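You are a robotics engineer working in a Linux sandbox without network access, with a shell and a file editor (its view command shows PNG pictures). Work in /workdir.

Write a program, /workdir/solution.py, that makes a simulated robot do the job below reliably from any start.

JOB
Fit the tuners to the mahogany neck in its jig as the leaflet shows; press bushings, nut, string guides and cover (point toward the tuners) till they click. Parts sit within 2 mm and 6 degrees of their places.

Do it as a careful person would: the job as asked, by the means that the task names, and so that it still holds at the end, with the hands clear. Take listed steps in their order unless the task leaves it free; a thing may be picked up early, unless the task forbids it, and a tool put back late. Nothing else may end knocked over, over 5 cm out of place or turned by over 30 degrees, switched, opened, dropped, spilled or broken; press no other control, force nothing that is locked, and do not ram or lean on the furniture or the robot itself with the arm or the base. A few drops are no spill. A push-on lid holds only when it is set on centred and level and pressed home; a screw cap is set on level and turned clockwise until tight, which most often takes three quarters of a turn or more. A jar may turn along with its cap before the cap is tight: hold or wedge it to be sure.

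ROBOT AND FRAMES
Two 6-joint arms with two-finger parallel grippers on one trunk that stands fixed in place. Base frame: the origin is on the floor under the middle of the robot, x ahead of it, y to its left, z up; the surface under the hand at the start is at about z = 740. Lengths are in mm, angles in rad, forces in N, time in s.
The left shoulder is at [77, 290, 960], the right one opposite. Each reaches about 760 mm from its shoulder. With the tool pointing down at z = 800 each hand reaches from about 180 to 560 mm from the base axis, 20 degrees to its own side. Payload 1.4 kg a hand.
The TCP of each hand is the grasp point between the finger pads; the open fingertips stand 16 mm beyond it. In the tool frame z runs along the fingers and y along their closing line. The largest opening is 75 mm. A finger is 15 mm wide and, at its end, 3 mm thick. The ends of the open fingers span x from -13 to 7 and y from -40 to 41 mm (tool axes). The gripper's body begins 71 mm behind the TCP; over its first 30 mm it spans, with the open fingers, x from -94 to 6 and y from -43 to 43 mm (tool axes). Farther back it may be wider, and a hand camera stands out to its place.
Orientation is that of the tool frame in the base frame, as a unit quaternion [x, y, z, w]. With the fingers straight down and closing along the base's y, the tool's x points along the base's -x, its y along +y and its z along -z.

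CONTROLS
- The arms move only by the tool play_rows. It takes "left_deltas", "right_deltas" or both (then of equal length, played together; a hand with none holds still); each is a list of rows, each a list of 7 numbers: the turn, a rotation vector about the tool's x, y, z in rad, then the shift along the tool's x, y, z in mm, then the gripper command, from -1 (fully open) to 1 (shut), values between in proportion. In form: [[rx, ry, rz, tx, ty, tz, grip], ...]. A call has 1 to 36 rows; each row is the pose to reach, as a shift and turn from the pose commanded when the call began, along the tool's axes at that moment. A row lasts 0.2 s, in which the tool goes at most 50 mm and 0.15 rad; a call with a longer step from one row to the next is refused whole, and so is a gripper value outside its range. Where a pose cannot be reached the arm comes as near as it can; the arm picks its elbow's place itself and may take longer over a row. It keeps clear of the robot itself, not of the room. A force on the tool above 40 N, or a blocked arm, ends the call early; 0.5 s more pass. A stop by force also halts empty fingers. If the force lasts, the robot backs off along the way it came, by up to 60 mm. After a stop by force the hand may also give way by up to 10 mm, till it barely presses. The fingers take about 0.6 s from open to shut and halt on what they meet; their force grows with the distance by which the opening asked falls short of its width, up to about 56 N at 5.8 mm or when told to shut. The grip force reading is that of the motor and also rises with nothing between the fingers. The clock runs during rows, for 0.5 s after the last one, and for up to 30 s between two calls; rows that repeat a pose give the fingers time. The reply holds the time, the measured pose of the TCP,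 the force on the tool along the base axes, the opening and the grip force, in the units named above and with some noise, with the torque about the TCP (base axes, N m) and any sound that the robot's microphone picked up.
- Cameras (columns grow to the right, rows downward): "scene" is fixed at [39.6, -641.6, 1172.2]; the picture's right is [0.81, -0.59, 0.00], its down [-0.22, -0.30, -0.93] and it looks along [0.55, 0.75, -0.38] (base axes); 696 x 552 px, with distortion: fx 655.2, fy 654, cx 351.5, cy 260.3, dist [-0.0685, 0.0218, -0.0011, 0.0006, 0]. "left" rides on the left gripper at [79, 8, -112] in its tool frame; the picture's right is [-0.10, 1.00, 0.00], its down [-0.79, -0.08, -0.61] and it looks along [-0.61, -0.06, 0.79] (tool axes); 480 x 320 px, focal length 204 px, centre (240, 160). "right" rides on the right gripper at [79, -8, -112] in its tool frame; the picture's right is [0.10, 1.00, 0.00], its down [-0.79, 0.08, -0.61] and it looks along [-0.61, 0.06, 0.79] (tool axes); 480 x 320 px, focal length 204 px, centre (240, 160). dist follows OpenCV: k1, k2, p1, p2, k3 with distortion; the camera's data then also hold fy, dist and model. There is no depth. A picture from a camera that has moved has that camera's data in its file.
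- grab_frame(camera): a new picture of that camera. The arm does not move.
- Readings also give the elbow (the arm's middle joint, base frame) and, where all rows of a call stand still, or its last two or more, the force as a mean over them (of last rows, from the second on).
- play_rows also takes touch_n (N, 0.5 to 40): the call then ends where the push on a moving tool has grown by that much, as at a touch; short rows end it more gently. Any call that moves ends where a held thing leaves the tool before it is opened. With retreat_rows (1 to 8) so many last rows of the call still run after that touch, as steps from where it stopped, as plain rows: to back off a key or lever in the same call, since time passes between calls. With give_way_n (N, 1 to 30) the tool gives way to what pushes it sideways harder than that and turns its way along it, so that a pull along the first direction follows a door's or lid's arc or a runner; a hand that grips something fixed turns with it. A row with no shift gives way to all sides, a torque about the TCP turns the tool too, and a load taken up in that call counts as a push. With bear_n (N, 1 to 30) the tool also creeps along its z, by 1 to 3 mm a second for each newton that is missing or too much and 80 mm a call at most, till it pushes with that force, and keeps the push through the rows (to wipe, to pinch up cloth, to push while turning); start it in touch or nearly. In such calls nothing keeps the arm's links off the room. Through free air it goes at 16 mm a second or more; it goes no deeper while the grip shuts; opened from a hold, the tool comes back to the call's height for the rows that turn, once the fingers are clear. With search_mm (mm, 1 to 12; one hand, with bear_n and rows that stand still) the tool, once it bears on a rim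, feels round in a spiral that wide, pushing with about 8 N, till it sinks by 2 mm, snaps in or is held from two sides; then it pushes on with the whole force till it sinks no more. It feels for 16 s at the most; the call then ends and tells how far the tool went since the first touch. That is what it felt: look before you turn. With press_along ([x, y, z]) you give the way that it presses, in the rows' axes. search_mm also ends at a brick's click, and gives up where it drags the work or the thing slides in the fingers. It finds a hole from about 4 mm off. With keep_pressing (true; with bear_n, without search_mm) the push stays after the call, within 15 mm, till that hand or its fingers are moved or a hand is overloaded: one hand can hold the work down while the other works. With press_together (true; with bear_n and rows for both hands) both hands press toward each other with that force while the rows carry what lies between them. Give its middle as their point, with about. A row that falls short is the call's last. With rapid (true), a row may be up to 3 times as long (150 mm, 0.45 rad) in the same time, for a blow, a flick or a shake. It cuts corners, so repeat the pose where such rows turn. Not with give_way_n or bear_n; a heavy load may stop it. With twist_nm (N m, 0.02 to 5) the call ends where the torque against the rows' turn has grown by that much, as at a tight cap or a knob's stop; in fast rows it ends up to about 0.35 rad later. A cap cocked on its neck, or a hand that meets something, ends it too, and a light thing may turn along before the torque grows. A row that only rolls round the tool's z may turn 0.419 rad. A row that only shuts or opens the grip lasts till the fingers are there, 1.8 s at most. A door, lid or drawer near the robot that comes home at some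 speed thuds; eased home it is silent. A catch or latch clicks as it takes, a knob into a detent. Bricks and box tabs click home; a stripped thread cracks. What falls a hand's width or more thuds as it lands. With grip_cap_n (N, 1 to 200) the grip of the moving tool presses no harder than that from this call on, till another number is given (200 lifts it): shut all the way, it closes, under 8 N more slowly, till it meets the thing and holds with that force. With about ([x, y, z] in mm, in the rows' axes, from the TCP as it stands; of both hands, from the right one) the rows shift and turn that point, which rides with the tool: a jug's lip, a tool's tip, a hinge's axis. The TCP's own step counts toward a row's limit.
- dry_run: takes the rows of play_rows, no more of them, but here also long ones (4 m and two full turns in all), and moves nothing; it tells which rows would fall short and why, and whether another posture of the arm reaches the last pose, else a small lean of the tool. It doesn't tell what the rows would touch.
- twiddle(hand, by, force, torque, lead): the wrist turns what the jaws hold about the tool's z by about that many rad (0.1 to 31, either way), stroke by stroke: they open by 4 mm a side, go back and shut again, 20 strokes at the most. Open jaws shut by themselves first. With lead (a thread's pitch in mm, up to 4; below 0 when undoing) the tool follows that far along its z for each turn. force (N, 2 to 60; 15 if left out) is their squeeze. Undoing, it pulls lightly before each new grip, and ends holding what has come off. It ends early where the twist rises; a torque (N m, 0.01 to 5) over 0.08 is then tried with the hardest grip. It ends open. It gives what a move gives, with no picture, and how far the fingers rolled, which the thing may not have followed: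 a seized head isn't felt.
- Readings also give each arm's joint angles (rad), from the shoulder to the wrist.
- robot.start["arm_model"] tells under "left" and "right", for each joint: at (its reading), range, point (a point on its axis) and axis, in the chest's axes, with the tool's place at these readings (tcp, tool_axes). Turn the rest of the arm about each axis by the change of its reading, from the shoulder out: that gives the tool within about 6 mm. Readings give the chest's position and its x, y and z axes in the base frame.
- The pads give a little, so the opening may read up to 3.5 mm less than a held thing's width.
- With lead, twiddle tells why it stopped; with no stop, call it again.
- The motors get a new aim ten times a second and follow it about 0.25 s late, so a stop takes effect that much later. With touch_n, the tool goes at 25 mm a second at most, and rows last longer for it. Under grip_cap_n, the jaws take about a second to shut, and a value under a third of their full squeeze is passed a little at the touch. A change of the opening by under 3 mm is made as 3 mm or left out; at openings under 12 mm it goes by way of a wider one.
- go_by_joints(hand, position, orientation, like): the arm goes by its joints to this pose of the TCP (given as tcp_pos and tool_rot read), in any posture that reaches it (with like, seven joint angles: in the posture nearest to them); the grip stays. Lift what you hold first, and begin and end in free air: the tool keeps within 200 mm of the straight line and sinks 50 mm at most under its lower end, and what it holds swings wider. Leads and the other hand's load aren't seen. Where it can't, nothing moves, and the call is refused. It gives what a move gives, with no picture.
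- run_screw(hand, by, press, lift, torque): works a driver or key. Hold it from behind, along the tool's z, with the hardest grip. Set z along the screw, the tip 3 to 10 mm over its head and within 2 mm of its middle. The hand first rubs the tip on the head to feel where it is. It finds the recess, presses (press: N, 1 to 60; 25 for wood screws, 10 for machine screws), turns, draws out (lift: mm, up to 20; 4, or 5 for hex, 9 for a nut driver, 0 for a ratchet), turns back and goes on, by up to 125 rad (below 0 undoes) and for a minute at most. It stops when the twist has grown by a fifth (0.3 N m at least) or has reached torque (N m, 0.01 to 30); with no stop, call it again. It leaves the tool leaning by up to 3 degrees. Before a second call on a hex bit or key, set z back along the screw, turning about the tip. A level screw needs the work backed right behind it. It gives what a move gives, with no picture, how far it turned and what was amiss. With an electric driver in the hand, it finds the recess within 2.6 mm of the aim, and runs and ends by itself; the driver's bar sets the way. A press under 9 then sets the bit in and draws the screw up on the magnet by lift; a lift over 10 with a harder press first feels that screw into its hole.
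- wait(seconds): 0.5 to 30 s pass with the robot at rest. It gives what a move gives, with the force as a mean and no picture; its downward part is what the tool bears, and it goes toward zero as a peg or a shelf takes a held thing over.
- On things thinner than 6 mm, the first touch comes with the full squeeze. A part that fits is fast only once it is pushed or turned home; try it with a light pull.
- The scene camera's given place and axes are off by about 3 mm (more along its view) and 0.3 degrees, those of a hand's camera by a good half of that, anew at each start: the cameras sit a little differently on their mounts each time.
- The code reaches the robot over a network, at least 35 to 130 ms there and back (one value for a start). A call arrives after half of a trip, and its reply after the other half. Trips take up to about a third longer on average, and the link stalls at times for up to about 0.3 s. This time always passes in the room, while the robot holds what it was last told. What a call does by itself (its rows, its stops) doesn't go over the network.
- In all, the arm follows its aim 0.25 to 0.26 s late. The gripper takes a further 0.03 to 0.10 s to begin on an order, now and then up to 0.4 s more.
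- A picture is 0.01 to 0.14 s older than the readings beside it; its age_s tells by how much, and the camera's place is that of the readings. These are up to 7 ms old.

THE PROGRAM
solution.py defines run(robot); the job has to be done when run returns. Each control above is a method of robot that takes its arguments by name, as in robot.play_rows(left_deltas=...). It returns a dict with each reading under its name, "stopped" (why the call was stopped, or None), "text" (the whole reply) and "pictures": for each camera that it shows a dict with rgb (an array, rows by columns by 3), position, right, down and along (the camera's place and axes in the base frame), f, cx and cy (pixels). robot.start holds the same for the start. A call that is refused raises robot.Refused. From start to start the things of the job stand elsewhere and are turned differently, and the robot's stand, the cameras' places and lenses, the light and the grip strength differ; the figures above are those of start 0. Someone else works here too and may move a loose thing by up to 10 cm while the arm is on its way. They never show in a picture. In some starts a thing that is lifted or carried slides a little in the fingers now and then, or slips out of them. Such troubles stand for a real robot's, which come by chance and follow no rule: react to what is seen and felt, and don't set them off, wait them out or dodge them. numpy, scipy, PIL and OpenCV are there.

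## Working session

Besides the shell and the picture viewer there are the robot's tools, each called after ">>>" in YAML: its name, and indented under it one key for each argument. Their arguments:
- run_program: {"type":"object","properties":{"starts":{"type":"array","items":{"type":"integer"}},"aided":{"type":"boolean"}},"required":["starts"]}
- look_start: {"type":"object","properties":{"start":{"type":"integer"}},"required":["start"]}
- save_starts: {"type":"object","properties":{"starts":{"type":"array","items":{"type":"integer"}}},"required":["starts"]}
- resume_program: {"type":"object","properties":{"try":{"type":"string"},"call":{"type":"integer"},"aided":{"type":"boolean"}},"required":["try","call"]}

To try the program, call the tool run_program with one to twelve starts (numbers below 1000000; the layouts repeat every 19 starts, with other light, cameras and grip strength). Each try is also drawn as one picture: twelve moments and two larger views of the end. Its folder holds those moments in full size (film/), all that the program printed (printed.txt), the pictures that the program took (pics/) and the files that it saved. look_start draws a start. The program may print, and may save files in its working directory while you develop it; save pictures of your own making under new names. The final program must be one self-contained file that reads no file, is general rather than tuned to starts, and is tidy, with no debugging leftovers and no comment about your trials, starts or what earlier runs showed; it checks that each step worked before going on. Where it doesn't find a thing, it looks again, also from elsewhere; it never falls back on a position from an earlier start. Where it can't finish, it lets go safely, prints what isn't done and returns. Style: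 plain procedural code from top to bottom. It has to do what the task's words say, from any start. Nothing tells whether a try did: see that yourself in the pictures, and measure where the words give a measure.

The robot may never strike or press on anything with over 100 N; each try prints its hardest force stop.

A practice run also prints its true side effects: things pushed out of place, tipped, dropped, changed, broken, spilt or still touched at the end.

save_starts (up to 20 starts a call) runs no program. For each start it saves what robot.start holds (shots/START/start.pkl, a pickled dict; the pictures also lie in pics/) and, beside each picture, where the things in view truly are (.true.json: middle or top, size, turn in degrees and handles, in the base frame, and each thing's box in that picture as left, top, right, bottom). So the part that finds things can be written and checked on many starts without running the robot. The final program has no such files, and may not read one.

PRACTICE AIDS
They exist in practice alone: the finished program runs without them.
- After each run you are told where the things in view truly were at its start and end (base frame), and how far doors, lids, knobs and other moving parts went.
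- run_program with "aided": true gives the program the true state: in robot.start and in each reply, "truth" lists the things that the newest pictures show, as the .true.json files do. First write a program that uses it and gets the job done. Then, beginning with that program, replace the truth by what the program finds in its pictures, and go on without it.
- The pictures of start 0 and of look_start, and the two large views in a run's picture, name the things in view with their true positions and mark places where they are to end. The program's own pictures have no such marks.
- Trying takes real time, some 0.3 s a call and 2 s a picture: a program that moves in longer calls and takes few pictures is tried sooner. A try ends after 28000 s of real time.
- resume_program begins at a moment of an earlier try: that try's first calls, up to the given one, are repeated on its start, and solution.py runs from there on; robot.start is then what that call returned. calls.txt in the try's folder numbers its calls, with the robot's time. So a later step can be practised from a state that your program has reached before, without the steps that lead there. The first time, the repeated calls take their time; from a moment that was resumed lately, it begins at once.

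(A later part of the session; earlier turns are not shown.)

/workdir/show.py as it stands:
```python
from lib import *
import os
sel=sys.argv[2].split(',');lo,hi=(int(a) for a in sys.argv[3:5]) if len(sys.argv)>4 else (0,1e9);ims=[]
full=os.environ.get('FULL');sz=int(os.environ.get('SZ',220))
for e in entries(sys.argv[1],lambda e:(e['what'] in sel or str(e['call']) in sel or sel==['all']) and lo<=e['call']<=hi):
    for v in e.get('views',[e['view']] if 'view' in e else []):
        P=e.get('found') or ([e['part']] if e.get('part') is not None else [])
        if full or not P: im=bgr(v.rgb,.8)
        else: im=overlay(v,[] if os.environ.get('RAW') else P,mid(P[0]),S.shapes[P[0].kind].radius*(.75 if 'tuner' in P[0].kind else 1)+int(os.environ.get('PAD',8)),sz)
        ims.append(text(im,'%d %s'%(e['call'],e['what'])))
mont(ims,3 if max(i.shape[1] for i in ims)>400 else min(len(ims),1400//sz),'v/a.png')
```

>>> run_program:
  starts: [59,114,115,119,121,123,124,126,129]
  aided: true

```text
start 59: the program ran to its end; ended at 3112 s after 2321 calls; force stops 0; side effects: none; picture: runs/086_start59/film.png
truly, at the start (base frame, mm): mahogany neck middle [483.0, 54.0, 777.0], turned -89.0 degrees; bass side tuner middle [189.0, -406.0, 761.0], turned 96.0 degrees; bass side tuner middle [268.0, -287.0, 767.0], turned -23.0 degrees; bass side tuner middle [509.0, -311.0, 758.0], turned -26.0 degrees; treble side tuner middle [252.0, -386.0, 767.0], turned -178.0 degrees; treble side tuner middle [345.0, -394.0, 767.0], turned 90.0 degrees; treble side tuner middle [463.0, -431.0, 767.0], turned -159.0 degrees; tuner bushing middle [246.0, 16.0, 744.0], turned -74.0 degrees; tuner bushing middle [247.0, -118.0, 744.0], turned 151.0 degrees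; tuner bushing middle [229.0, 106.0, 753.0], turned 141.0 degrees; tuner bushing middle [182.0, -117.0, 746.0], turned 107.0 degrees; tuner bushing middle [212.0, -167.0, 753.0], turned -90.0 degrees; tuner bushing middle [179.0, -181.0, 744.0], turned -90.0 degrees; bone nut middle [214.0, 244.0, 751.0], turned 86.0 degrees; string guide middle [243.0, 180.0, 744.0], turned 127.0 degrees; string guide middle [244.0, 64.0, 744.0], turned -90.0 degrees
truly, at the end (base frame, mm): mahogany neck middle [343.0, 71.0, 783.0], turned -90.0 degrees; bass side tuner middle [378.0, -130.0, 777.0], turned -90.0 degrees; treble side tuner middle [307.0, -209.0, 777.0], turned 90.0 degrees; treble side tuner middle [307.0, -169.0, 777.0], turned 90.0 degrees; treble side tuner middle [307.0, -130.0, 777.0], turned 90.0 degrees; tuner bushing middle [322.0, -166.0, 783.0], turned -139.0 degrees; tuner bushing middle [364.0, -126.0, 783.0], turned -43.0 degrees; tuner bushing middle [364.0, -166.0, 783.0], turned -90.0 degrees; tuner bushing middle [322.0, -126.0, 783.0], turned 44.0 degrees; bone nut middle [343.0, -63.0, 795.0], turned -90.0 degrees; truss rod cover middle [176.0, 192.0, 746.0], turned -119.0 degrees; string guide middle [243.0, 180.0, 744.0], turned 127.0 degrees; string guide middle [244.0, 64.0, 744.0], turned -90.0 degrees; tuner board middle [345.0, -355.0, 744.0], turned -90.0 degrees
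a tuner: the far tuner isn't where it was
bushing 3: the right hand didn't get to its place
the cover: the cover isn't where it was put
the cover: the cover isn't where it was
the cover: the cover isn't where it was
the cover: the cover isn't where it was
the cover: the cover isn't where it was
the cover: the cover isn't where it was
the cover: the cover isn't where it was
the cover: the fingers don't get round the cover
the cover: the cover isn't where it was
the cover: the cover isn't where it was
the cover: the right hand didn't get to its place
the cover: the cover isn't where it was
the cover: the cover isn't where it was
the cover: the cover isn't where it was
Not done: the cover, string guide 1, string guide 2, the last check of the neck
2321 1928s

start 114: the program ran to its end; ended at 2216 s after 1748 calls; force stops 0; side effects: none; picture: runs/086_start114/film.png
truly, at the start (base frame, mm): mahogany neck middle [605.0, 210.0, 777.0], turned -89.0 degrees; bass side tuner middle [390.0, -179.0, 767.0], turned -9.0 degrees; bass side tuner middle [501.0, -172.0, 767.0], turned 24.0 degrees; bass side tuner middle [565.0, -140.0, 767.0], turned -104.0 degrees; treble side tuner middle [362.0, -264.0, 767.0], turned -27.0 degrees; treble side tuner middle [474.0, -252.0, 767.0], turned -153.0 degrees; treble side tuner middle [578.0, -270.0, 767.0], turned 39.0 degrees; tuner bushing middle [352.0, 190.0, 753.0], turned 85.0 degrees; tuner bushing middle [398.0, 351.0, 744.0], turned 168.0 degrees; tuner bushing middle [396.0, -75.0, 744.0], turned -90.0 degrees; tuner bushing middle [382.0, 43.0, 753.0], turned 158.0 degrees; tuner bushing middle [392.0, 245.0, 746.0], turned 94.0 degrees; tuner bushing middle [375.0, -12.0, 753.0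], turned -56.0 degrees; bone nut middle [395.0, 410.0, 742.0], turned 178.0 degrees; truss rod cover middle [332.0, 259.0, 751.0], turned 0.0 degrees; string guide middle [317.0, 328.0, 744.0], turned 25.0 degrees
truly, at the end (base frame, mm): mahogany neck middle [493.0, 222.0, 783.0], turned -90.0 degrees; bass side tuner middle [529.0, 21.0, 777.0], turned -90.0 degrees; bass side tuner middle [529.0, -19.0, 777.0], turned -90.0 degrees; bass side tuner middle [529.0, -59.0, 777.0], turned -90.0 degrees; treble side tuner middle [457.0, -19.0, 777.0], turned 90.0 degrees; treble side tuner middle [457.0, -59.0, 777.0], turned 90.0 degrees; treble side tuner middle [457.0, 21.0, 777.0], turned 90.0 degrees; tuner bushing middle [472.0, -16.0, 783.0], turned 150.0 degrees; tuner bushing middle [514.0, 24.0, 783.0], turned 123.0 degrees; tuner bushing middle [514.0, -56.0, 783.0], turned -66.0 degrees; tuner bushing middle [514.0, -16.0, 783.0], turned 88.0 degrees; tuner bushing middle [472.0, 24.0, 783.0], turned 120.0 degrees; tuner bushing middle [472.0, -56.0, 783.0], turned 54.0 degrees; bone nut middle [493.0, 88.0, 795.0], turned 89.0 degrees; truss rod cover middle [493.0, 57.0, 783.0], turned -91.0 degrees; string guide middle [474.0, 54.0, 786.0], turned -150.0 degrees
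the nut: the nut won't go into its slot
All parts are fitted.
1748 1731s

start 115: the program ran to its end; ended at 2518 s after 1909 calls; force stops 0; side effects: none; picture: runs/086_start115/film.png
truly, at the start (base frame, mm): mahogany neck middle [514.0, 268.0, 777.0], turned -91.0 degrees; bass side tuner middle [305.0, -125.0, 767.0], turned 19.0 degrees; bass side tuner middle [382.0, -88.0, 767.0], turned 70.0 degrees; bass side tuner middle [533.0, -101.0, 762.0], turned 49.0 degrees; treble side tuner middle [459.0, -199.0, 767.0], turned -65.0 degrees; treble side tuner middle [378.0, -192.0, 767.0], turned 12.0 degrees; treble side tuner middle [534.0, -203.0, 762.0], turned 5.0 degrees; tuner bushing middle [255.0, 89.0, 753.0], turned 132.0 degrees; tuner bushing middle [295.0, -43.0, 744.0], turned 28.0 degrees; tuner bushing middle [281.0, 132.0, 753.0], turned -18.0 degrees; tuner bushing middle [294.0, 42.0, 744.0], turned 96.0 degrees; tuner bushing middle [233.0, -40.0, 746.0], turned -175.0 degrees; tuner bushing middle [228.0, 54.0, 744.0], turned -21.0 degrees; bone nut middle [225.0, 462.0, 742.0], turned -176.0 degrees; truss rod cover middle [294.0, 336.0, 749.0], turned -134.0 degrees; string guide middle [292.0, 424.0, 744.0], turned -128.0 degrees
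truly, at the end (base frame, mm): mahogany neck middle [393.0, 271.0, 783.0], turned -90.0 degrees; neck jig middle [392.0, 272.0, 755.0], turned -90.0 degrees; fittings board middle [263.0, 220.0, 748.0], turned -90.0 degrees; neck cradle middle [514.0, 267.0, 752.0], turned -91.0 degrees; tuner board middle [393.0, -149.0, 744.0], turned -92.0 degrees
the nut: the fingers don't get round the nut
string guide 2: the guide can't be brought to its place in this grip
All parts are fitted.
1909 1742s

start 119: the program did not end by itself; ended at 83 s after 84 calls; force stops 0; side effects: none; picture: runs/086_start119/film.png
truly, at the start (base frame, mm): mahogany neck middle [598.0, 125.0, 777.0], turned -90.0 degrees; bass side tuner middle [379.0, -340.0, 767.0], turned -179.0 degrees; bass side tuner middle [477.0, -267.0, 767.0], turned -116.0 degrees; bass side tuner middle [558.0, -246.0, 767.0], turned 8.0 degrees; treble side tuner middle [343.0, -409.0, 762.0], turned 176.0 degrees; treble side tuner middle [491.0, -372.0, 767.0], turned 31.0 degrees; treble side tuner middle [578.0, -386.0, 769.0], turned 67.0 degrees; tuner bushing middle [282.0, -96.0, 746.0], turned -90.0 degrees; tuner bushing middle [300.0, 159.0, 753.0], turned 141.0 degrees; tuner bushing middle [279.0, -59.0, 744.0], turned -32.0 degrees; tuner bushing middle [342.0, 37.0, 746.0], turned 65.0 degrees; tuner bushing middle [344.0, 1.0, 744.0], turned -32.0 degrees; tuner bushing middle [319.0, 69.0, 753.0], turned -87.0 degrees; bone nut middle [282.0, 307.0, 749.0], turned -180.0 degrees; truss rod cover middle [287.0, 244.0, 754.0], turned -177.0 degrees; string guide middle [314.0, 210.0, 753.0], turned -86.0 degrees
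truly, at the end (base frame, mm): mahogany neck middle [598.0, 125.0, 777.0], turned -90.0 degrees; bass side tuner middle [379.0, -340.0, 767.0], turned -179.0 degrees; bass side tuner middle [477.0, -267.0, 767.0], turned -116.0 degrees; bass side tuner middle [558.0, -246.0, 767.0], turned 8.0 degrees; treble side tuner middle [343.0, -409.0, 762.0], turned 176.0 degrees; treble side tuner middle [491.0, -372.0, 767.0], turned 31.0 degrees; treble side tuner middle [578.0, -386.0, 769.0], turned 67.0 degrees; tuner bushing middle [282.0, -96.0, 746.0], turned -90.0 degrees; tuner bushing middle [300.0, 159.0, 753.0], turned 141.0 degrees; tuner bushing middle [279.0, -59.0, 744.0], turned -32.0 degrees; tuner bushing middle [342.0, 37.0, 746.0], turned 65.0 degrees; tuner bushing middle [344.0, 1.0, 744.0], turned -32.0 degrees; truss rod cover middle [287.0, 244.0, 754.0], turned -177.0 degrees; fittings board middle [312.0, 70.0, 748.0], turned -90.0 degrees; neck jig middle [442.0, 122.0, 755.0], turned -90.0 degrees; tuner board middle [444.0, -313.0, 744.0], turned -91.0 degrees

start 121: the program ran to its end; ended at 2010 s after 1671 calls; force stops 0; side effects: none; picture: runs/086_start121/film.png
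truly, at the start (base frame, mm): mahogany neck middle [552.0, 97.0, 777.0], turned -90.0 degrees; bass side tuner middle [429.0, -355.0, 767.0], turned 26.0 degrees; bass side tuner middle [445.0, -268.0, 767.0], turned -90.0 degrees; bass side tuner middle [587.0, -279.0, 767.0], turned -86.0 degrees; treble side tuner middle [341.0, -383.0, 763.0], turned -34.0 degrees; treble side tuner middle [600.0, -367.0, 761.0], turned -96.0 degrees; treble side tuner middle [523.0, -360.0, 767.0], turned -94.0 degrees; tuner bushing middle [321.0, 22.0, 753.0], turned -73.0 degrees; tuner bushing middle [348.0, 276.0, 744.0], turned -100.0 degrees; tuner bushing middle [333.0, 200.0, 746.0], turned 96.0 degrees; tuner bushing middle [306.0, 104.0, 753.0], turned -16.0 degrees; tuner bushing middle [292.0, -30.0, 753.0], turned -3.0 degrees; tuner bushing middle [342.0, -45.0, 744.0], turned -114.0 degrees; bone nut middle [327.0, 342.0, 742.0], turned -102.0 degrees; truss rod cover middle [281.0, 218.0, 754.0], turned -108.0 degrees; string guide middle [280.0, 58.0, 753.0], turned 69.0 degrees
truly, at the end (base frame, mm): mahogany neck middle [444.0, 121.0, 783.0], turned -90.0 degrees; bass side tuner middle [479.0, -80.0, 777.0], turned -90.0 degrees; bass side tuner middle [479.0, -159.0, 777.0], turned -90.0 degrees; bass side tuner middle [479.0, -119.0, 777.0], turned -90.0 degrees; treble side tuner middle [407.0, -120.0, 777.0], turned 90.0 degrees; treble side tuner middle [407.0, -79.0, 777.0], turned 90.0 degrees; tuner bushing middle [464.0, -116.0, 783.0], turned -122.0 degrees; tuner bushing middle [422.0, -156.0, 783.0], turned 27.0 degrees; tuner bushing middle [464.0, -156.0, 783.0], turned -55.0 degrees; tuner board middle [445.0, -305.0, 744.0],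 turned -90.0 degrees
bushing 4: the bushing isn't in the fingers as it should be
All parts are fitted.
1671 1381s

start 123: the program ran to its end; ended at 3121 s after 2423 calls; force stops 0; side effects: none; picture: runs/086_start123/film.png
truly, at the start (base frame, mm): mahogany neck middle [661.0, 160.0, 777.0], turned -90.0 degrees; bass side tuner middle [462.0, -184.0, 767.0], turned 70.0 degrees; bass side tuner middle [542.0, -220.0, 767.0], turned -95.0 degrees; bass side tuner middle [638.0, -207.0, 767.0], turned -46.0 degrees; treble side tuner middle [459.0, -293.0, 767.0], turned -35.0 degrees; treble side tuner middle [555.0, -276.0, 767.0], turned -175.0 degrees; treble side tuner middle [626.0, -357.0, 762.0], turned -155.0 degrees; tuner bushing middle [418.0, 195.0, 753.0], turned 150.0 degrees; tuner bushing middle [406.0, 226.0, 754.0], turned 86.0 degrees; tuner bushing middle [409.0, 115.0, 753.0], turned 93.0 degrees; tuner bushing middle [435.0, -25.0, 753.0], turned 5.0 degrees; tuner bushing middle [394.0, -24.0, 753.0], turned -77.0 degrees; tuner bushing middle [398.0, -80.0, 753.0], turned 77.0 degrees; bone nut middle [387.0, 370.0, 751.0], turned -179.0 degrees; truss rod cover middle [441.0, 280.0, 751.0], turned 140.0 degrees; string guide middle [449.0, 164.0, 748.0], turned 16.0 degrees
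truly, at the end (base frame, mm): mahogany neck middle [542.0, 171.0, 783.0], turned -90.0 degrees; bass side tuner middle [579.0, -69.0, 777.0], turned -90.0 degrees; bass side tuner middle [579.0, -109.0, 777.0], turned -90.0 degrees; bass side tuner middle [578.0, -29.0, 777.0], turned -90.0 degrees; treble side tuner middle [507.0, -69.0, 777.0], turned 90.0 degrees; treble side tuner middle [507.0, -109.0, 777.0], turned 90.0 degrees; treble side tuner middle [507.0, -29.0, 777.0], turned 90.0 degrees; tuner bushing middle [522.0, -66.0, 783.0], turned -167.0 degrees; tuner bushing middle [564.0, -26.0, 783.0], turned 117.0 degrees; tuner bushing middle [522.0, -26.0, 783.0], turned 15.0 degrees; tuner bushing middle [564.0, -106.0, 783.0], turned 44.0 degrees; tuner bushing middle [564.0, -66.0, 783.0], turned -132.0 degrees; tuner bushing middle [522.0, -106.0, 783.0], turned -93.0 degrees; bone nut middle [543.0, 37.0, 795.0], turned -90.0 degrees; truss rod cover middle [543.0, 7.0, 783.0], turned -90.0 degrees; string guide middle [562.0, 4.0, 786.0], turned -88.0 degrees
bushing 4: the bushing isn't where it was
bushing 6: the bushing has slid in the fingers
the cover: the cover isn't in the fingers as it should be
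the cover: the cover isn't in the fingers as it should be
the cover: no loose cover is in sight
All parts are fitted.
2423 1827s

start 124: the program ran to its end; ended at 1921 s after 1509 calls; force stops 0; side effects: none; picture: runs/086_start124/film.png
truly, at the start (base frame, mm): mahogany neck middle [586.0, 201.0, 777.0], turned -91.0 degrees; bass side tuner middle [353.0, -155.0, 767.0], turned -130.0 degrees; bass side tuner middle [454.0, -129.0, 767.0], turned 85.0 degrees; bass side tuner middle [547.0, -187.0, 767.0], turned 145.0 degrees; treble side tuner middle [366.0, -299.0, 762.0], turned -165.0 degrees; treble side tuner middle [435.0, -274.0, 767.0], turned -166.0 degrees; treble side tuner middle [528.0, -287.0, 766.0], turned -59.0 degrees; tuner bushing middle [300.0, 267.0, 753.0], turned 89.0 degrees; tuner bushing middle [292.0, 128.0, 753.0], turned -172.0 degrees; tuner bushing middle [344.0, 229.0, 744.0], turned -86.0 degrees; tuner bushing middle [346.0, -18.0, 744.0], turned 37.0 degrees; tuner bushing middle [292.0, -84.0, 753.0], turned 143.0 degrees; tuner bushing middle [277.0, -29.0, 744.0], turned 161.0 degrees; bone nut middle [353.0, 394.0, 742.0], turned -57.0 degrees; truss rod cover middle [278.0, 316.0, 745.0], turned -70.0 degrees; string guide middle [349.0, 345.0, 744.0], turned 59.0 degrees
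truly, at the end (base frame, mm): mahogany neck middle [443.0, 221.0, 783.0], turned -90.0 degrees; fittings board middle [311.0, 170.0, 748.0], turned -90.0 degrees; neck jig middle [442.0, 222.0, 755.0], turned -90.0 degrees; tuner board middle [445.0, -205.0, 744.0], turned -90.0 degrees
the nut: the nut isn't in the fingers as it should be
All parts are fitted.
1509 1340s

start 126: the program ran to its end; ended at 3349 s after 2558 calls; force stops 0; side effects: none; picture: runs/086_start126/film.png
truly, at the start (base frame, mm): mahogany neck middle [665.0, 224.0, 777.0], turned -90.0 degrees; bass side tuner middle [446.0, -208.0, 767.0], turned -90.0 degrees; bass side tuner middle [524.0, -192.0, 767.0], turned 110.0 degrees; bass side tuner middle [672.0, -152.0, 765.0], turned 37.0 degrees; treble side tuner middle [390.0, -263.0, 762.0], turned 78.0 degrees; treble side tuner middle [488.0, -277.0, 767.0], turned -41.0 degrees; treble side tuner middle [673.0, -221.0, 767.0], turned -41.0 degrees; tuner bushing middle [400.0, 191.0, 753.0], turned -18.0 degrees; tuner bushing middle [417.0, 253.0, 753.0], turned 31.0 degrees; tuner bushing middle [431.0, 2.0, 753.0], turned 59.0 degrees; tuner bushing middle [412.0, 31.0, 753.0], turned -90.0 degrees; tuner bushing middle [376.0, 153.0, 744.0], turned 12.0 degrees; tuner bushing middle [382.0, 241.0, 746.0], turned 76.0 degrees; bone nut middle [424.0, 404.0, 751.0], turned -8.0 degrees; truss rod cover middle [412.0, 339.0, 754.0], turned -90.0 degrees; string guide middle [444.0, 81.0, 744.0], turned -159.0 degrees
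truly, at the end (base frame, mm): mahogany neck middle [542.0, 221.0, 783.0], turned -90.0 degrees; fittings board middle [413.0, 168.0, 748.0], turned -91.0 degrees; neck jig middle [542.0, 222.0, 755.0], turned -90.0 degrees
a tuner: the far tuner has slid in the fingers
a tuner: the right arm was stopped on its way
a tuner: the right arm was stopped on its way
a tuner: the right arm was stopped on its way
bushing 2: the bushing won't go into its place
bushing 2: the bushing has slid in the fingers
All parts are fitted.
2558 1937s

start 129: the program ran to its end; ended at 2816 s after 2181 calls; force stops 0; side effects: none; picture: runs/086_start129/film.png
truly, at the start (base frame, mm): mahogany neck middle [513.0, 46.0, 777.0], turned -89.0 degrees; bass side tuner middle [317.0, -320.0, 767.0], turned -92.0 degrees; bass side tuner middle [401.0, -283.0, 767.0], turned 81.0 degrees; bass side tuner middle [440.0, -346.0, 767.0], turned -152.0 degrees; treble side tuner middle [319.0, -390.0, 767.0], turned -130.0 degrees; treble side tuner middle [416.0, -436.0, 767.0], turned -139.0 degrees; treble side tuner middle [492.0, -423.0, 767.0], turned 143.0 degrees; tuner bushing middle [253.0, 147.0, 753.0], turned -3.0 degrees; tuner bushing middle [230.0, -42.0, 744.0], turned -52.0 degrees; tuner bushing middle [264.0, 17.0, 753.0], turned 9.0 degrees; tuner bushing middle [280.0, -183.0, 753.0], turned 16.0 degrees; tuner bushing middle [297.0, -96.0, 744.0], turned -36.0 degrees; tuner bushing middle [227.0, -251.0, 744.0], turned 110.0 degrees; bone nut middle [296.0, 144.0, 749.0], turned 0.0 degrees; truss rod cover middle [262.0, 189.0, 754.0], turned -90.0 degrees; string guide middle [267.0, 89.0, 753.0], turned 84.0 degrees
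truly, at the end (base frame, mm): mahogany neck middle [393.0, 71.0, 783.0], turned -90.0 degrees; bass side tuner middle [429.0, -129.0, 777.0], turned -90.0 degrees; bass side tuner middle [429.0, -209.0, 777.0], turned -90.0 degrees; treble side tuner middle [357.0, -209.0, 777.0], turned 90.0 degrees; treble side tuner middle [357.0, -169.0, 777.0], turned 90.0 degrees; treble side tuner middle [357.0, -129.0, 777.0], turned 90.0 degrees; tuner bushing middle [414.0, -126.0, 783.0], turned -179.0 degrees; tuner bushing middle [372.0, -166.0, 783.0], turned 31.0 degrees; tuner bushing middle [372.0, -206.0, 783.0], turned -61.0 degrees; tuner bushing middle [372.0, -126.0, 783.0], turned -36.0 degrees; bone nut middle [393.0, -62.0, 795.0], turned 90.0 degrees; truss rod cover middle [393.0, -93.0, 783.0], turned -90.0 degrees; string guide middle [412.0, -96.0, 786.0], turned 42.0 degrees; string guide middle [374.0, -96.0, 786.0], turned -180.0 degrees; tuner board middle [404.0, -360.0, 744.0], turned -92.0 degrees
bushing 3: the right hand didn't get to its place
the cover: the cover won't go into its place
the cover: the cover won't go into its place
string guide 1: the guide isn't where it was
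string guide 2: the guide isn't where it was
string guide 2: the guide doesn't sit in its place
All parts are fitted.
2181 1865s
```

```bash
cd /workdir; cat runs/086_start119/printed.txt | tail; tail -3 runs/086_start119/calls.txt; tail -5 runs/086_start119/log.txt | cut -c1-200; dmesg 2>/dev/null | tail -5; grep -n "the cover\|setback" runs/086_start59/log.txt | cut -c1-120 | tail -20; ls runs/086_start59/*.pkl
```

```text
82 82.0 s play_rows
83 82.8 s play_rows
84 82.8 s grab_frame
119:198 setback trouble=the far tuner isn't where it was
548:668 setback trouble=the right hand didn't get to its place
1171:1240 setback trouble=the cover isn't where it was put
1187:1305 setback trouble=the cover isn't where it was
1205:1352 setback trouble=the cover isn't where it was
1248:1768 setback trouble=the cover isn't where it was
1268:1820 setback trouble=the cover isn't where it was
1281:1865 setback trouble=the cover isn't where it was
1304:1923 setback trouble=the cover isn't where it was
1338:1974 setback trouble=the fingers don't get round the cover
1386:2069 setback trouble=the cover isn't where it was
1411:2132 setback trouble=the cover isn't where it was
1421:2179 setback trouble=the right hand didn't get to its place
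1438:2227 setback trouble=the cover isn't where it was
1450:2270 setback trouble=the cover isn't where it was
1467:2318 setback trouble=the cover isn't where it was
runs/086_start59/ck_1063.pkl
runs/086_start59/ck_1162.pkl
runs/086_start59/ck_131.pkl
runs/086_start59/ck_180.pkl
runs/086_start59/ck_265.pkl
runs/086_start59/ck_314.pkl
runs/086_start59/ck_367.pkl
runs/086_start59/ck_415.pkl
runs/086_start59/ck_425.pkl
runs/086_start59/ck_509.pkl
runs/086_start59/ck_578.pkl
runs/086_start59/ck_652.pkl
runs/086_start59/ck_805.pkl
runs/086_start59/ck_86.pkl
runs/086_start59/ck_903.pkl
runs/086_start59/ck_986.pkl
runs/086_start59/notes.pkltail: cannot open 'runs/086_start119/log.txt' for reading: No such file or directory
```

```bash
cd /workdir && FULL=1 python show.py 086_start59 before,inspect 1162 1360; cat src/g_plan.py
```

```text
# ---------------------------------------------------------------- choosing grips

def gripper_points():
    """Points on the lower part of a finger (y from its inner face), on its upper part, and on the body."""
    def finger(levels, spacing):
        rows = []
        for z in levels:
            low, high, thick = (np.interp(-z, -FINGER_SECTIONS[:, 0], FINGER_SECTIONS[:, k]) for k in (1, 2, 3))
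            across = np.linspace(low, high, int((high - low) / spacing) + 2)
            rows += [(x, y, z) for x in across for y in ((0, thick) if x in (low, high) or z == 16 else (thick,))]
        return np.array(rows)

    body = [(x, y, z) for x in (-94, 20) for y in (-43, -21, 0, 21, 43) for z in (-71, -101, -190)]
    body += [(79 + x, y, -112 + z) for x, z in ((15, 13), (-13, 15), (18, -18)) for y in (-24, -8, 8, 24)]
    return finger((16, 13, 10, 6, 2, -2, -6), 4), finger((-11, -18, -25, -33, -42, -51, -60), 14), np.array(body)


LOWER_FINGER, UPPER_FINGER, BODY_POINTS = gripper_points()
PAD_RIM = np.array([*((x, 0, 16) for x in np.linspace(-5, 6, 7)), *((6, 0, z) for z in (14.5, 13, 11, 9)),
                    *((-5 - 0.75 * up, 0, 16 - up) for up in (1.2, 2.4, 4, 6))])
OPENING = 7.0  # by this much the fingers stand wider than a part as they come and go


def grip_choices(kind, holds, makeshifts):
    """Tool poses in a part's frame. A hold is (its centre, the fingers' closing lines, its width, depths in the pads).

    A makeshift hold only serves to move the part to a better spot.
    """
    tools, widths, costs, rough = [], [], [], []
    for number, (centre, lines, width, depths) in enumerate(holds + makeshifts):
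        spots = np.array([(x, 0, 16 - depth) for x in (-2.5, 0.5, 3.3) for depth in depths] + [(x, 0, 16 - depths[0]) for x in (-4.2, 4.8)])
        inside = np.minimum(16 - spots[:, 2], np.minimum(6 - spots[:, 0], 0.8 * (spots[:, 0] + 5) + 0.6 * (16 - spots[:, 2])))
        for line in lines:
            for pitch in np.arange(-180, 180, 6) * DEG:
                rotation = turn(line) @ pointing_down(0, pitch)
                frames = pose(rotation, centre - spots @ rotation.T)
                x, y, z = np.moveaxis(apply(inverse(frames), S.shapes[kind].skin[:, :3]), -1, 0)
                fouled = (abs(y) > width / 2 + 0.3) & (abs(y) < width / 2 + 11 + 0.2 * (16 - z)) & (z < 17.5) & (x < 7.5) & (x > -6.5 - 0.8 * (16 - z))
                clear = ~fouled.any(1)
                tools += list(frames[clear])
                widths += [width] * clear.sum()
                rough += [number >= len(holds)] * clear.sum()
                costs += list(0.33 * np.maximum(4.2 - inside[clear], 0) ** 2 + 0.02 * abs(spots[clear, 0] - 0.5))
    tools, widths, rough = np.array(tools), np.array(widths), np.array(rough)
    return Record(tools=tools, widths=widths, costs=costs + 3 * rough, rough=rough, righting=righting_costs(kind, tools, widths + OPENING))


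def righting_costs(kind, tools, openings):
    """For each grip, the cost of standing the part upright on the table with it."""
    up, slack = S.shapes[kind].rests[0]
    if up[2] < 1:
        return np.inf
    return np.min([table_cost(rested(kind, turn(tools[:, :3, 1] * share * slack * DEG), TABLE * Z) @ tools, openings) + 2.5 * share**2
                   for share in (-1, -0.5, 0, 0.5, 1)], 0)


def part_grips():
    around = np.outer(np.arange(0, 360, 15) * DEG, Z)
    along_x, along_y, along_z = around[6::12], around[::12], np.outer([-90 * DEG, 90 * DEG], X)
    post = [((0, 0, 27), around, 5.8, (7,))]
    holds = {"far tuner": post, "near tuner": post,
             "bushing": [((0, 0, 6.9), around, 14.1, (1.3, 2.2, 3, 3.8, 5)), ((0, 0, 1.8), around, 9.1, (1.4, 2.0, 2.5))],
             "guide": [((0, 0, 14.1), around, 11.0, (2.2, 3, 3.8, 5, 7)), ((0, 0, 7.4), around, 7.0, (1.4, 2.2, 3.2))],
             "nut": [*(((0, 0, z), along_x, 43.0, (1.2, 1.8, 2.6, 3.6, 5)) for z in (0.8, 2, 4.75, 7.5, 8.7)),
                     *(((0, 0, z), along_y, 4.5, (1.4, 2.2, 3)) for z in (1.2, 8.9)), ((0, 0, 4.75), along_z, 9.5, (1.0, 1.6))],
             "cover": [((0, -0.7, 7.5), along_y, 36.1, (1, 2.2, 3, 3.8)), ((0, 7.3, 7.5), along_x, 20.8, (1, 2.2, 3, 3.8)),
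                       ((0, -4.7, 7.5), along_x, 18.0, (1, 2.2, 3)), ((0, 0, 2.2), along_y, 21.3, (1.4, 2.2, 3))]}
    post_end = [((0, 0, 33), around, 5.8, (4,))]
    makeshifts = {"far tuner": post_end, "near tuner": post_end,
                  "cover": [((0.32 * skew, -0.8, 7.5), np.outer([-skew, 180 - skew], Z) * DEG, 37.2, (1.6, 3, 4.5)) for skew in (-15, -8, 8, 15)]}
    return {kind: grip_choices(kind, holds[kind], makeshifts.get(kind, [])) for kind in holds}


def map_obstacles(*ignored):
    """Heights of the bench and of all parts but these, widened a little and a lot."""
    map_ground()
    heights = S.ground.copy()
    for part in S.parts:
        if part not in ignored:
            points = apply(part.frame, S.shapes[part.kind].skin[:, :3])
            cells = np.clip((points[:, :2] - MAP_CORNER + 0.5).astype(int), 0, np.subtract(MAP_SIZE, 1))
            np.maximum.at(heights, tuple(cells.T), points[:, 2])
    x, y = np.arange(MAP_SIZE[0]) + MAP_CORNER[0], np.arange(MAP_SIZE[1]) + MAP_CORNER[1]
    leaflet = TABLE + np.outer(np.clip(2.4 * (x - 205), 0, 300), y > -105)
    heights = np.maximum(heights, leaflet).astype(np.float32)
    S.obstacles = [cv2.dilate(heights, cv2.getStructuringElement(cv2.MORPH_ELLIPSE, (size, size))) for size in (3, 7, 13)]


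def clash_cost(tools, openings, obstacles=None, stroke=OPENING):
    """How close the gripper comes to things in these poses, as it shuts by a stroke; infinite where it would touch them."""
    def gap(points, heights):
        world = apply(tools.astype(np.float32), points.astype(np.float32))
        return (world[..., 2] - ground_at(world, heights)).min(-1)

    def both(finger):
        points = finger + np.reshape(openings, (-1, 1, 1)) * Y / 2
        return np.concatenate([points, points * [1, -1, 1]], 1)

    tight, wide, wider = obstacles or S.obstacles
    tips, near = gap(both(np.vstack([LOWER_FINGER, PAD_RIM - stroke * Y / 2])), tight), gap(both(LOWER_FINGER), wide)
    rest = np.minimum(gap(both(UPPER_FINGER), wider), gap(BODY_POINTS, wider) - 3)
    cost = 0.5 * np.maximum(1.8 - tips, 0) ** 2 + np.clip(0.5 - near, 0, 2) + 0.04 * np.maximum(8 - rest, 0) ** 2
    return np.where((tips > 0.3) & (rest > 1.5), cost, np.inf)


def tilt_cost(tools):
    """A penalty for tool poses that lean; infinite where they lean too far."""
    lean, roll = np.arccos(np.clip(-tools[:, 2, 2], -1, 1)), abs(tools[:, 2, 1])
    return np.where((lean < 61 * DEG) & (roll < 0.72), 2.2 * lean**2 + 3 * roll**2, np.inf)


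def pose_cost(hand, tools, openings, stroke=OPENING):
    """How poorly these tool poses suit the arm and the room round them."""
    costs, openings = tilt_cost(tools), np.broadcast_to(openings, len(tools))
    chosen = np.nonzero(costs < np.inf)[0]
    down = tools[chosen]
    costs[chosen] += reach_cost(hand, down) + 0.3 * np.minimum(reach_cost(hand, shifted(down, 30 * Z)), 10)
    costs[chosen] += np.maximum(*(body_cost(hand, shifted(down, lift * Z), openings[chosen]) for lift in (-3, 20)))
    chosen = np.nonzero(costs < np.inf)[0]
    costs[chosen] += clash_cost(tools[chosen], openings[chosen], stroke=stroke)
    for refused in S.arm[hand].refused:
        apart = length((tools[chosen] - refused)[:, :3] / [0.7, 0.7, 0.7, 70])
        costs[chosen] += 6 * np.exp(-np.sum(apart**2, 1))
    return costs


def fitting_cost(hand, tools, openings):
    """How poorly these tool poses suit the fitting of a part, on which the camera should look well down."""
    dip = np.arcsin(-tools[:, 2, :3] @ unit(12 * Z - S.arm[hand].mount[:3, 3]))
    return pose_cost(hand, tools, openings) + (np.maximum(30 - dip / DEG, 0) / 14) ** 2 + (np.maximum(15 - dip / DEG, 0) / 4.5) ** 2


def table_cost(tools, openings):
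    """How poorly these tool poses would do over a bare table."""
    costs = tilt_cost(tools)
    chosen = np.nonzero(costs < np.inf)[0]
    costs[chosen] += clash_cost(tools[chosen], openings[chosen], [np.broadcast_to(TABLE, MAP_SIZE)] * 3)
    return costs


def handiest(tools, openings, costs, count):
    """Those of these tool poses that do best over a bare table, no two of them turned alike."""
    costs = costs + table_cost(tools, openings)
    ranked = np.argsort(costs)[:np.sum(costs < np.inf)]
    first = np.unique(np.round(tools[ranked, :3, :3].reshape(-1, 9) * 12) + 0.0, axis=0, return_index=True)[1]
    return ranked[np.sort(first)[:count]]


def upright_spin(frame):
    """The same pose of a round part, spun so that its y axis is level."""
    level = np.cross(Z, frame[:3, 2])
    level = unit(level) if length(level) > 1e-4 else Y
    return pose(np.c_[np.cross(level, frame[:3, 2]), level, frame[:3, 2]], frame[:3, 3])


def spun(frame, angles):
    return frame @ pose(turn(np.outer(angles, Z)))


def equal_goals(kind, goal):
    """The poses that are as good as the goal, by the part's symmetry."""
    count = S.shapes[kind].spins or 24
    return spun(goal, np.arange(count) * 2 * np.pi / count)


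def unspun(tools):
    """The same grips on a round part, spun so that the fingers close along its y axis."""
    return pose(turn(np.outer(np.arctan2(tools[:, 0, 1], tools[:, 1, 1]), Z))) @ tools


def finishing_costs(hand, kind, goal):
    """For each grip, the least cost of bringing the part to the goal with it."""
    grips = S.grips[kind]
    tools = grips.tools if S.shapes[kind].spins else unspun(grips.tools)
    _, first, back = np.unique(np.round(tools.reshape(-1, 16), 2) + 0.0, axis=0, return_index=True, return_inverse=True)
    costs = np.min([fitting_cost(hand, frame @ tools[first], grips.widths[first] + OPENING) for frame in equal_goals(kind, goal)], 0)
    return np.where(grips.rough, np.inf, costs[back])


def pick_costs(hand, part):
    grips = S.grips[part.kind]
    tools = part.frame @ grips.tools
    costs = pose_cost(hand, tools, grips.widths + OPENING) + grips.costs
    for tried_hand, tried in part.failed:
        costs += (tried_hand == hand) * 4 * np.exp(-(length(tools[:, :3, :3] - tried[:3, :3]).sum(1) / 0.9) ** 2)
    return costs


def free_spots(kind, hands, near, count=5):
    """Level, empty places on the bench that suit both of these hands."""
    def is_even(radius):
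        disc = cv2.getStructuringElement(cv2.MORPH_ELLIPSE, (2 * int(radius) + 1,) * 2)
        return ground_at(grid, cv2.dilate(S.obstacles[0], disc) - cv2.erode(S.ground, disc)) < 0.5

    radius = S.shapes[kind].radius - 6 * kind.endswith("tuner")
    grid = np.array([(x, y, 0.0) for x in range(int(TABLE_FRONT + radius) + 25, 170, 4) for y in range(-300, 420, 12)])
    grid[:, 2] = ground_at(grid)
    usable = is_even(radius + 2) & (grid[:, 2] < 755) & (grid[:, 0] + S.origin[0] > 240)
    spots, cramped = grid[usable], sum(~is_even(radius + more)[usable] for more in (6, 10, 14))
    crowding = np.maximum(ground_at(spots, cv2.dilate(S.obstacles[0], np.ones((91, 91)))) - spots[:, 2] - 10, 0)
    costs = crowding / 20 + 0.6 * cramped + length(spots[:, :2] - near[:2]) / 250 + 0.7 * (spots[:, 2] > TABLE + 1)
    for hand in hands:
        outward = np.arctan2(*(spots + S.origin - [60, 300 * SIDE[hand], 0])[:, 1::-1].T)
        options = [pose(turn(np.outer(outward, Z)) @ pointing_down(0, pitch), spots + 25 * Z) for pitch in (0, 0.3, 0.6)]
        costs = costs + np.min([reach_cost(hand, tools) + body_cost(hand, tools) + 1.2 * k for k, tools in enumerate(options)], 0)
    chosen = []
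    while len(chosen) < count and costs.min(initial=np.inf) < np.inf:
        chosen.append(spots[costs.argmin()])
        costs[length((spots - chosen[-1]) / [45, 130, 100]) < 1] = np.inf
    return chosen


def rested(kind, rotations, spot):
    """Poses of a part with these orientations that just touch level ground at a spot."""
    model = S.shapes[kind]
    positions = spot - rotations @ np.array(model.weight, float)
    positions[:, 2] = spot[2] - (rotations[:, 2] @ model.hull.T).min(1)
    return pose(rotations, positions)


def releases(kind, rest, slack, tools, openings, grip_costs):
    """Ways to let a part go within so many degrees of a resting attitude, as (tool poses, which grips, costs)."""
    which = np.arange(len(tools))
    if not S.shapes[kind].spins:
        tools, which = np.vstack([unspun(tools), pose(turn(np.pi * Z)) @ unspun(tools)]), np.tile(which, 2)
    shares = np.repeat(np.linspace(-1, 1, 9), len(tools))
    tools, which = np.tile(tools, (9, 1, 1)), np.tile(which, 9)
    rotations = turn(tools[:, :3, 1] @ rest.T * shares[:, None] * slack * DEG) @ rest
    placed, costs = rested(kind, rotations, TABLE * Z) @ tools, grip_costs[which] + 2.5 * shares**2
    chosen = handiest(placed, openings[which], costs, 40)
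    return placed[chosen], which[chosen], costs[chosen]


def onward_costs(kind, rest, places, finishing):
    """For a part at rest in each of these places, the least cost of taking it to its goal, or of standing it up first."""
    grips, costs = S.grips[kind], np.full(len(places), 22 + 3 * np.arccos(rest[2, 2]))
    tools, openings = rested(kind, rest[None], TABLE * Z) @ grips.tools, grips.widths + OPENING
    for hand in HANDS:
        extra = np.minimum(finishing[hand], 8 + grips.righting) + grips.costs
        for k in handiest(tools, openings, extra, 40):
            costs = np.minimum(costs, extra[k] + pose_cost(hand, places @ tools[k], openings[k]))
    return costs


def staging(hand, kind, tools, openings, grip_costs, goal, finishing):
    """The best way to set a part down for a fresh grip, as (which of these grips, the tool's pose, the cost)."""
    best = (None, None, np.inf)
    finisher = min(HANDS, key=lambda each: finishing[each].min())
    spots = np.reshape(free_spots(kind, {hand, finisher}, goal[:3, 3]), (-1, 1, 3))
    places = pose(turn(np.outer(np.arange(24) * 15 * DEG, Z)), spots - TABLE * Z).reshape(-1, 4, 4)
    for up, slack in S.shapes[kind].rests if len(places) else []:
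        rest = with_up(np.array(up, float))
        options = releases(kind, rest, slack, tools, openings, grip_costs)
        later = onward_costs(kind, rest, places, finishing) if len(options[0]) else None
        for placed, which, cost in zip(*options):
            costs = cost + later + pose_cost(hand, places @ placed, openings[which])
            if costs.min() < best[2]:
                best = (which, places[costs.argmin()] @ placed, costs.min())
    return best


def plan_move(part, goal, detour):
    """Chooses the hand and the grip that bring a part to its goal, or else, at the cost of a detour, a step nearer to it."""
    grips, plans = S.grips[part.kind], []
    costs = {hand: pick_costs(hand, part) for hand in HANDS}
    finishing = {hand: finishing_costs(hand, part.kind, goal) for hand in HANDS}
    for hand in HANDS:
        total = costs[hand] + finishing[hand]
        plans.append((total.min(), hand, total.argmin(), True))
    for hand in HANDS if min(plans)[0] > detour + 2 else []:
        chosen = np.nonzero(costs[hand] < min(costs[hand].min() + 8, min(plans)[0] - detour))[0]
        if len(chosen):
            which, _, cost = staging(hand, part.kind, grips.tools[chosen], grips.widths[chosen] + OPENING, costs[hand][chosen], goal, finishing)
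            if cost < np.inf:
                plans.append((cost + detour, hand, chosen[which], False))
    cost, hand, index, direct = min(plans)
    return Record(hand=hand, grip=grips.tools[index], width=grips.widths[index], direct=direct, cost=cost)


def pressing_poses(top, pitches):
    """Tool poses with the fingertips' flat ends or their lowest edge on a point, and where that point is in the tool."""
    yaws, pitches = np.array([(yaw, pitch) for yaw in range(0, 360, 10) for pitch in pitches]).T * DEG
    rotations = np.array([pointing_down(yaw, pitch) for yaw, pitch in zip(yaws, pitches)])
    tips = np.outer(0.5 + 5.3 * np.sign(pitches), X) + 16.3 * Z
    return pose(rotations, top - np.einsum("nij,nj->ni", rotations, tips)), tips


def plan_drag(part):
    """Chooses how to drag a part to where the fingers have more room, as (cost, hand, tool, its touching point, way)."""
    def awkwardness(way):
        there = new_part(part.kind, shifted(part.frame, way))
        x, y, _ = hub + way + S.origin
        remoteness = max(215 - x, np.hypot(x - 60, abs(y) - 300) - 600, 0)
        return min(40, *(pick_costs(hand, there).min() for hand in HANDS)) + remoteness / 4

    model, plans = S.shapes[part.kind], [(np.inf, None, None, None, None)]
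    skin, hub = apply(part.frame, model.skin[:, :3]), apply(part.frame, np.array([model.weight], float))[0]
    tools, tips = pressing_poses(skin[np.argmax(skin[:, 2] - 0.3 * length(skin[:, :2] - hub[:2]))], (-25, -15, 0, 15, 25, 35, 48, 58))
    heading = np.arange(0, 360, 30) * DEG + turn_of(S.body["strip"])[2]
    for way in (turn(np.outer(heading, Z))[:, None, :, 0] * np.array([8, 15, 25, 40, 70])[:, None]).reshape(-1, 3):
        course = np.outer([0.15, 0.3, 0.5, 0.75, 1], way)
        if resting_lift(model, shifted(part.frame, course)).max() < 2 and hub[0] + way[0] > TABLE_FRONT + 20 and -330 < hub[1] + way[1] < 540:
            later = (awkwardness(0.7 * way) + awkwardness(way)) / 2 + length(way) / 15
            for hand in HANDS:
                costs = later + 2 * np.mean([pose_cost(hand, shifted(tools, share * way), 0, 0) for share in (0, 0.5, 1)], 0)
                plans.append((costs.min(), hand, tools[costs.argmin()], tips[costs.argmin()], way))
    return min(plans, key=lambda plan: plan[0])
```

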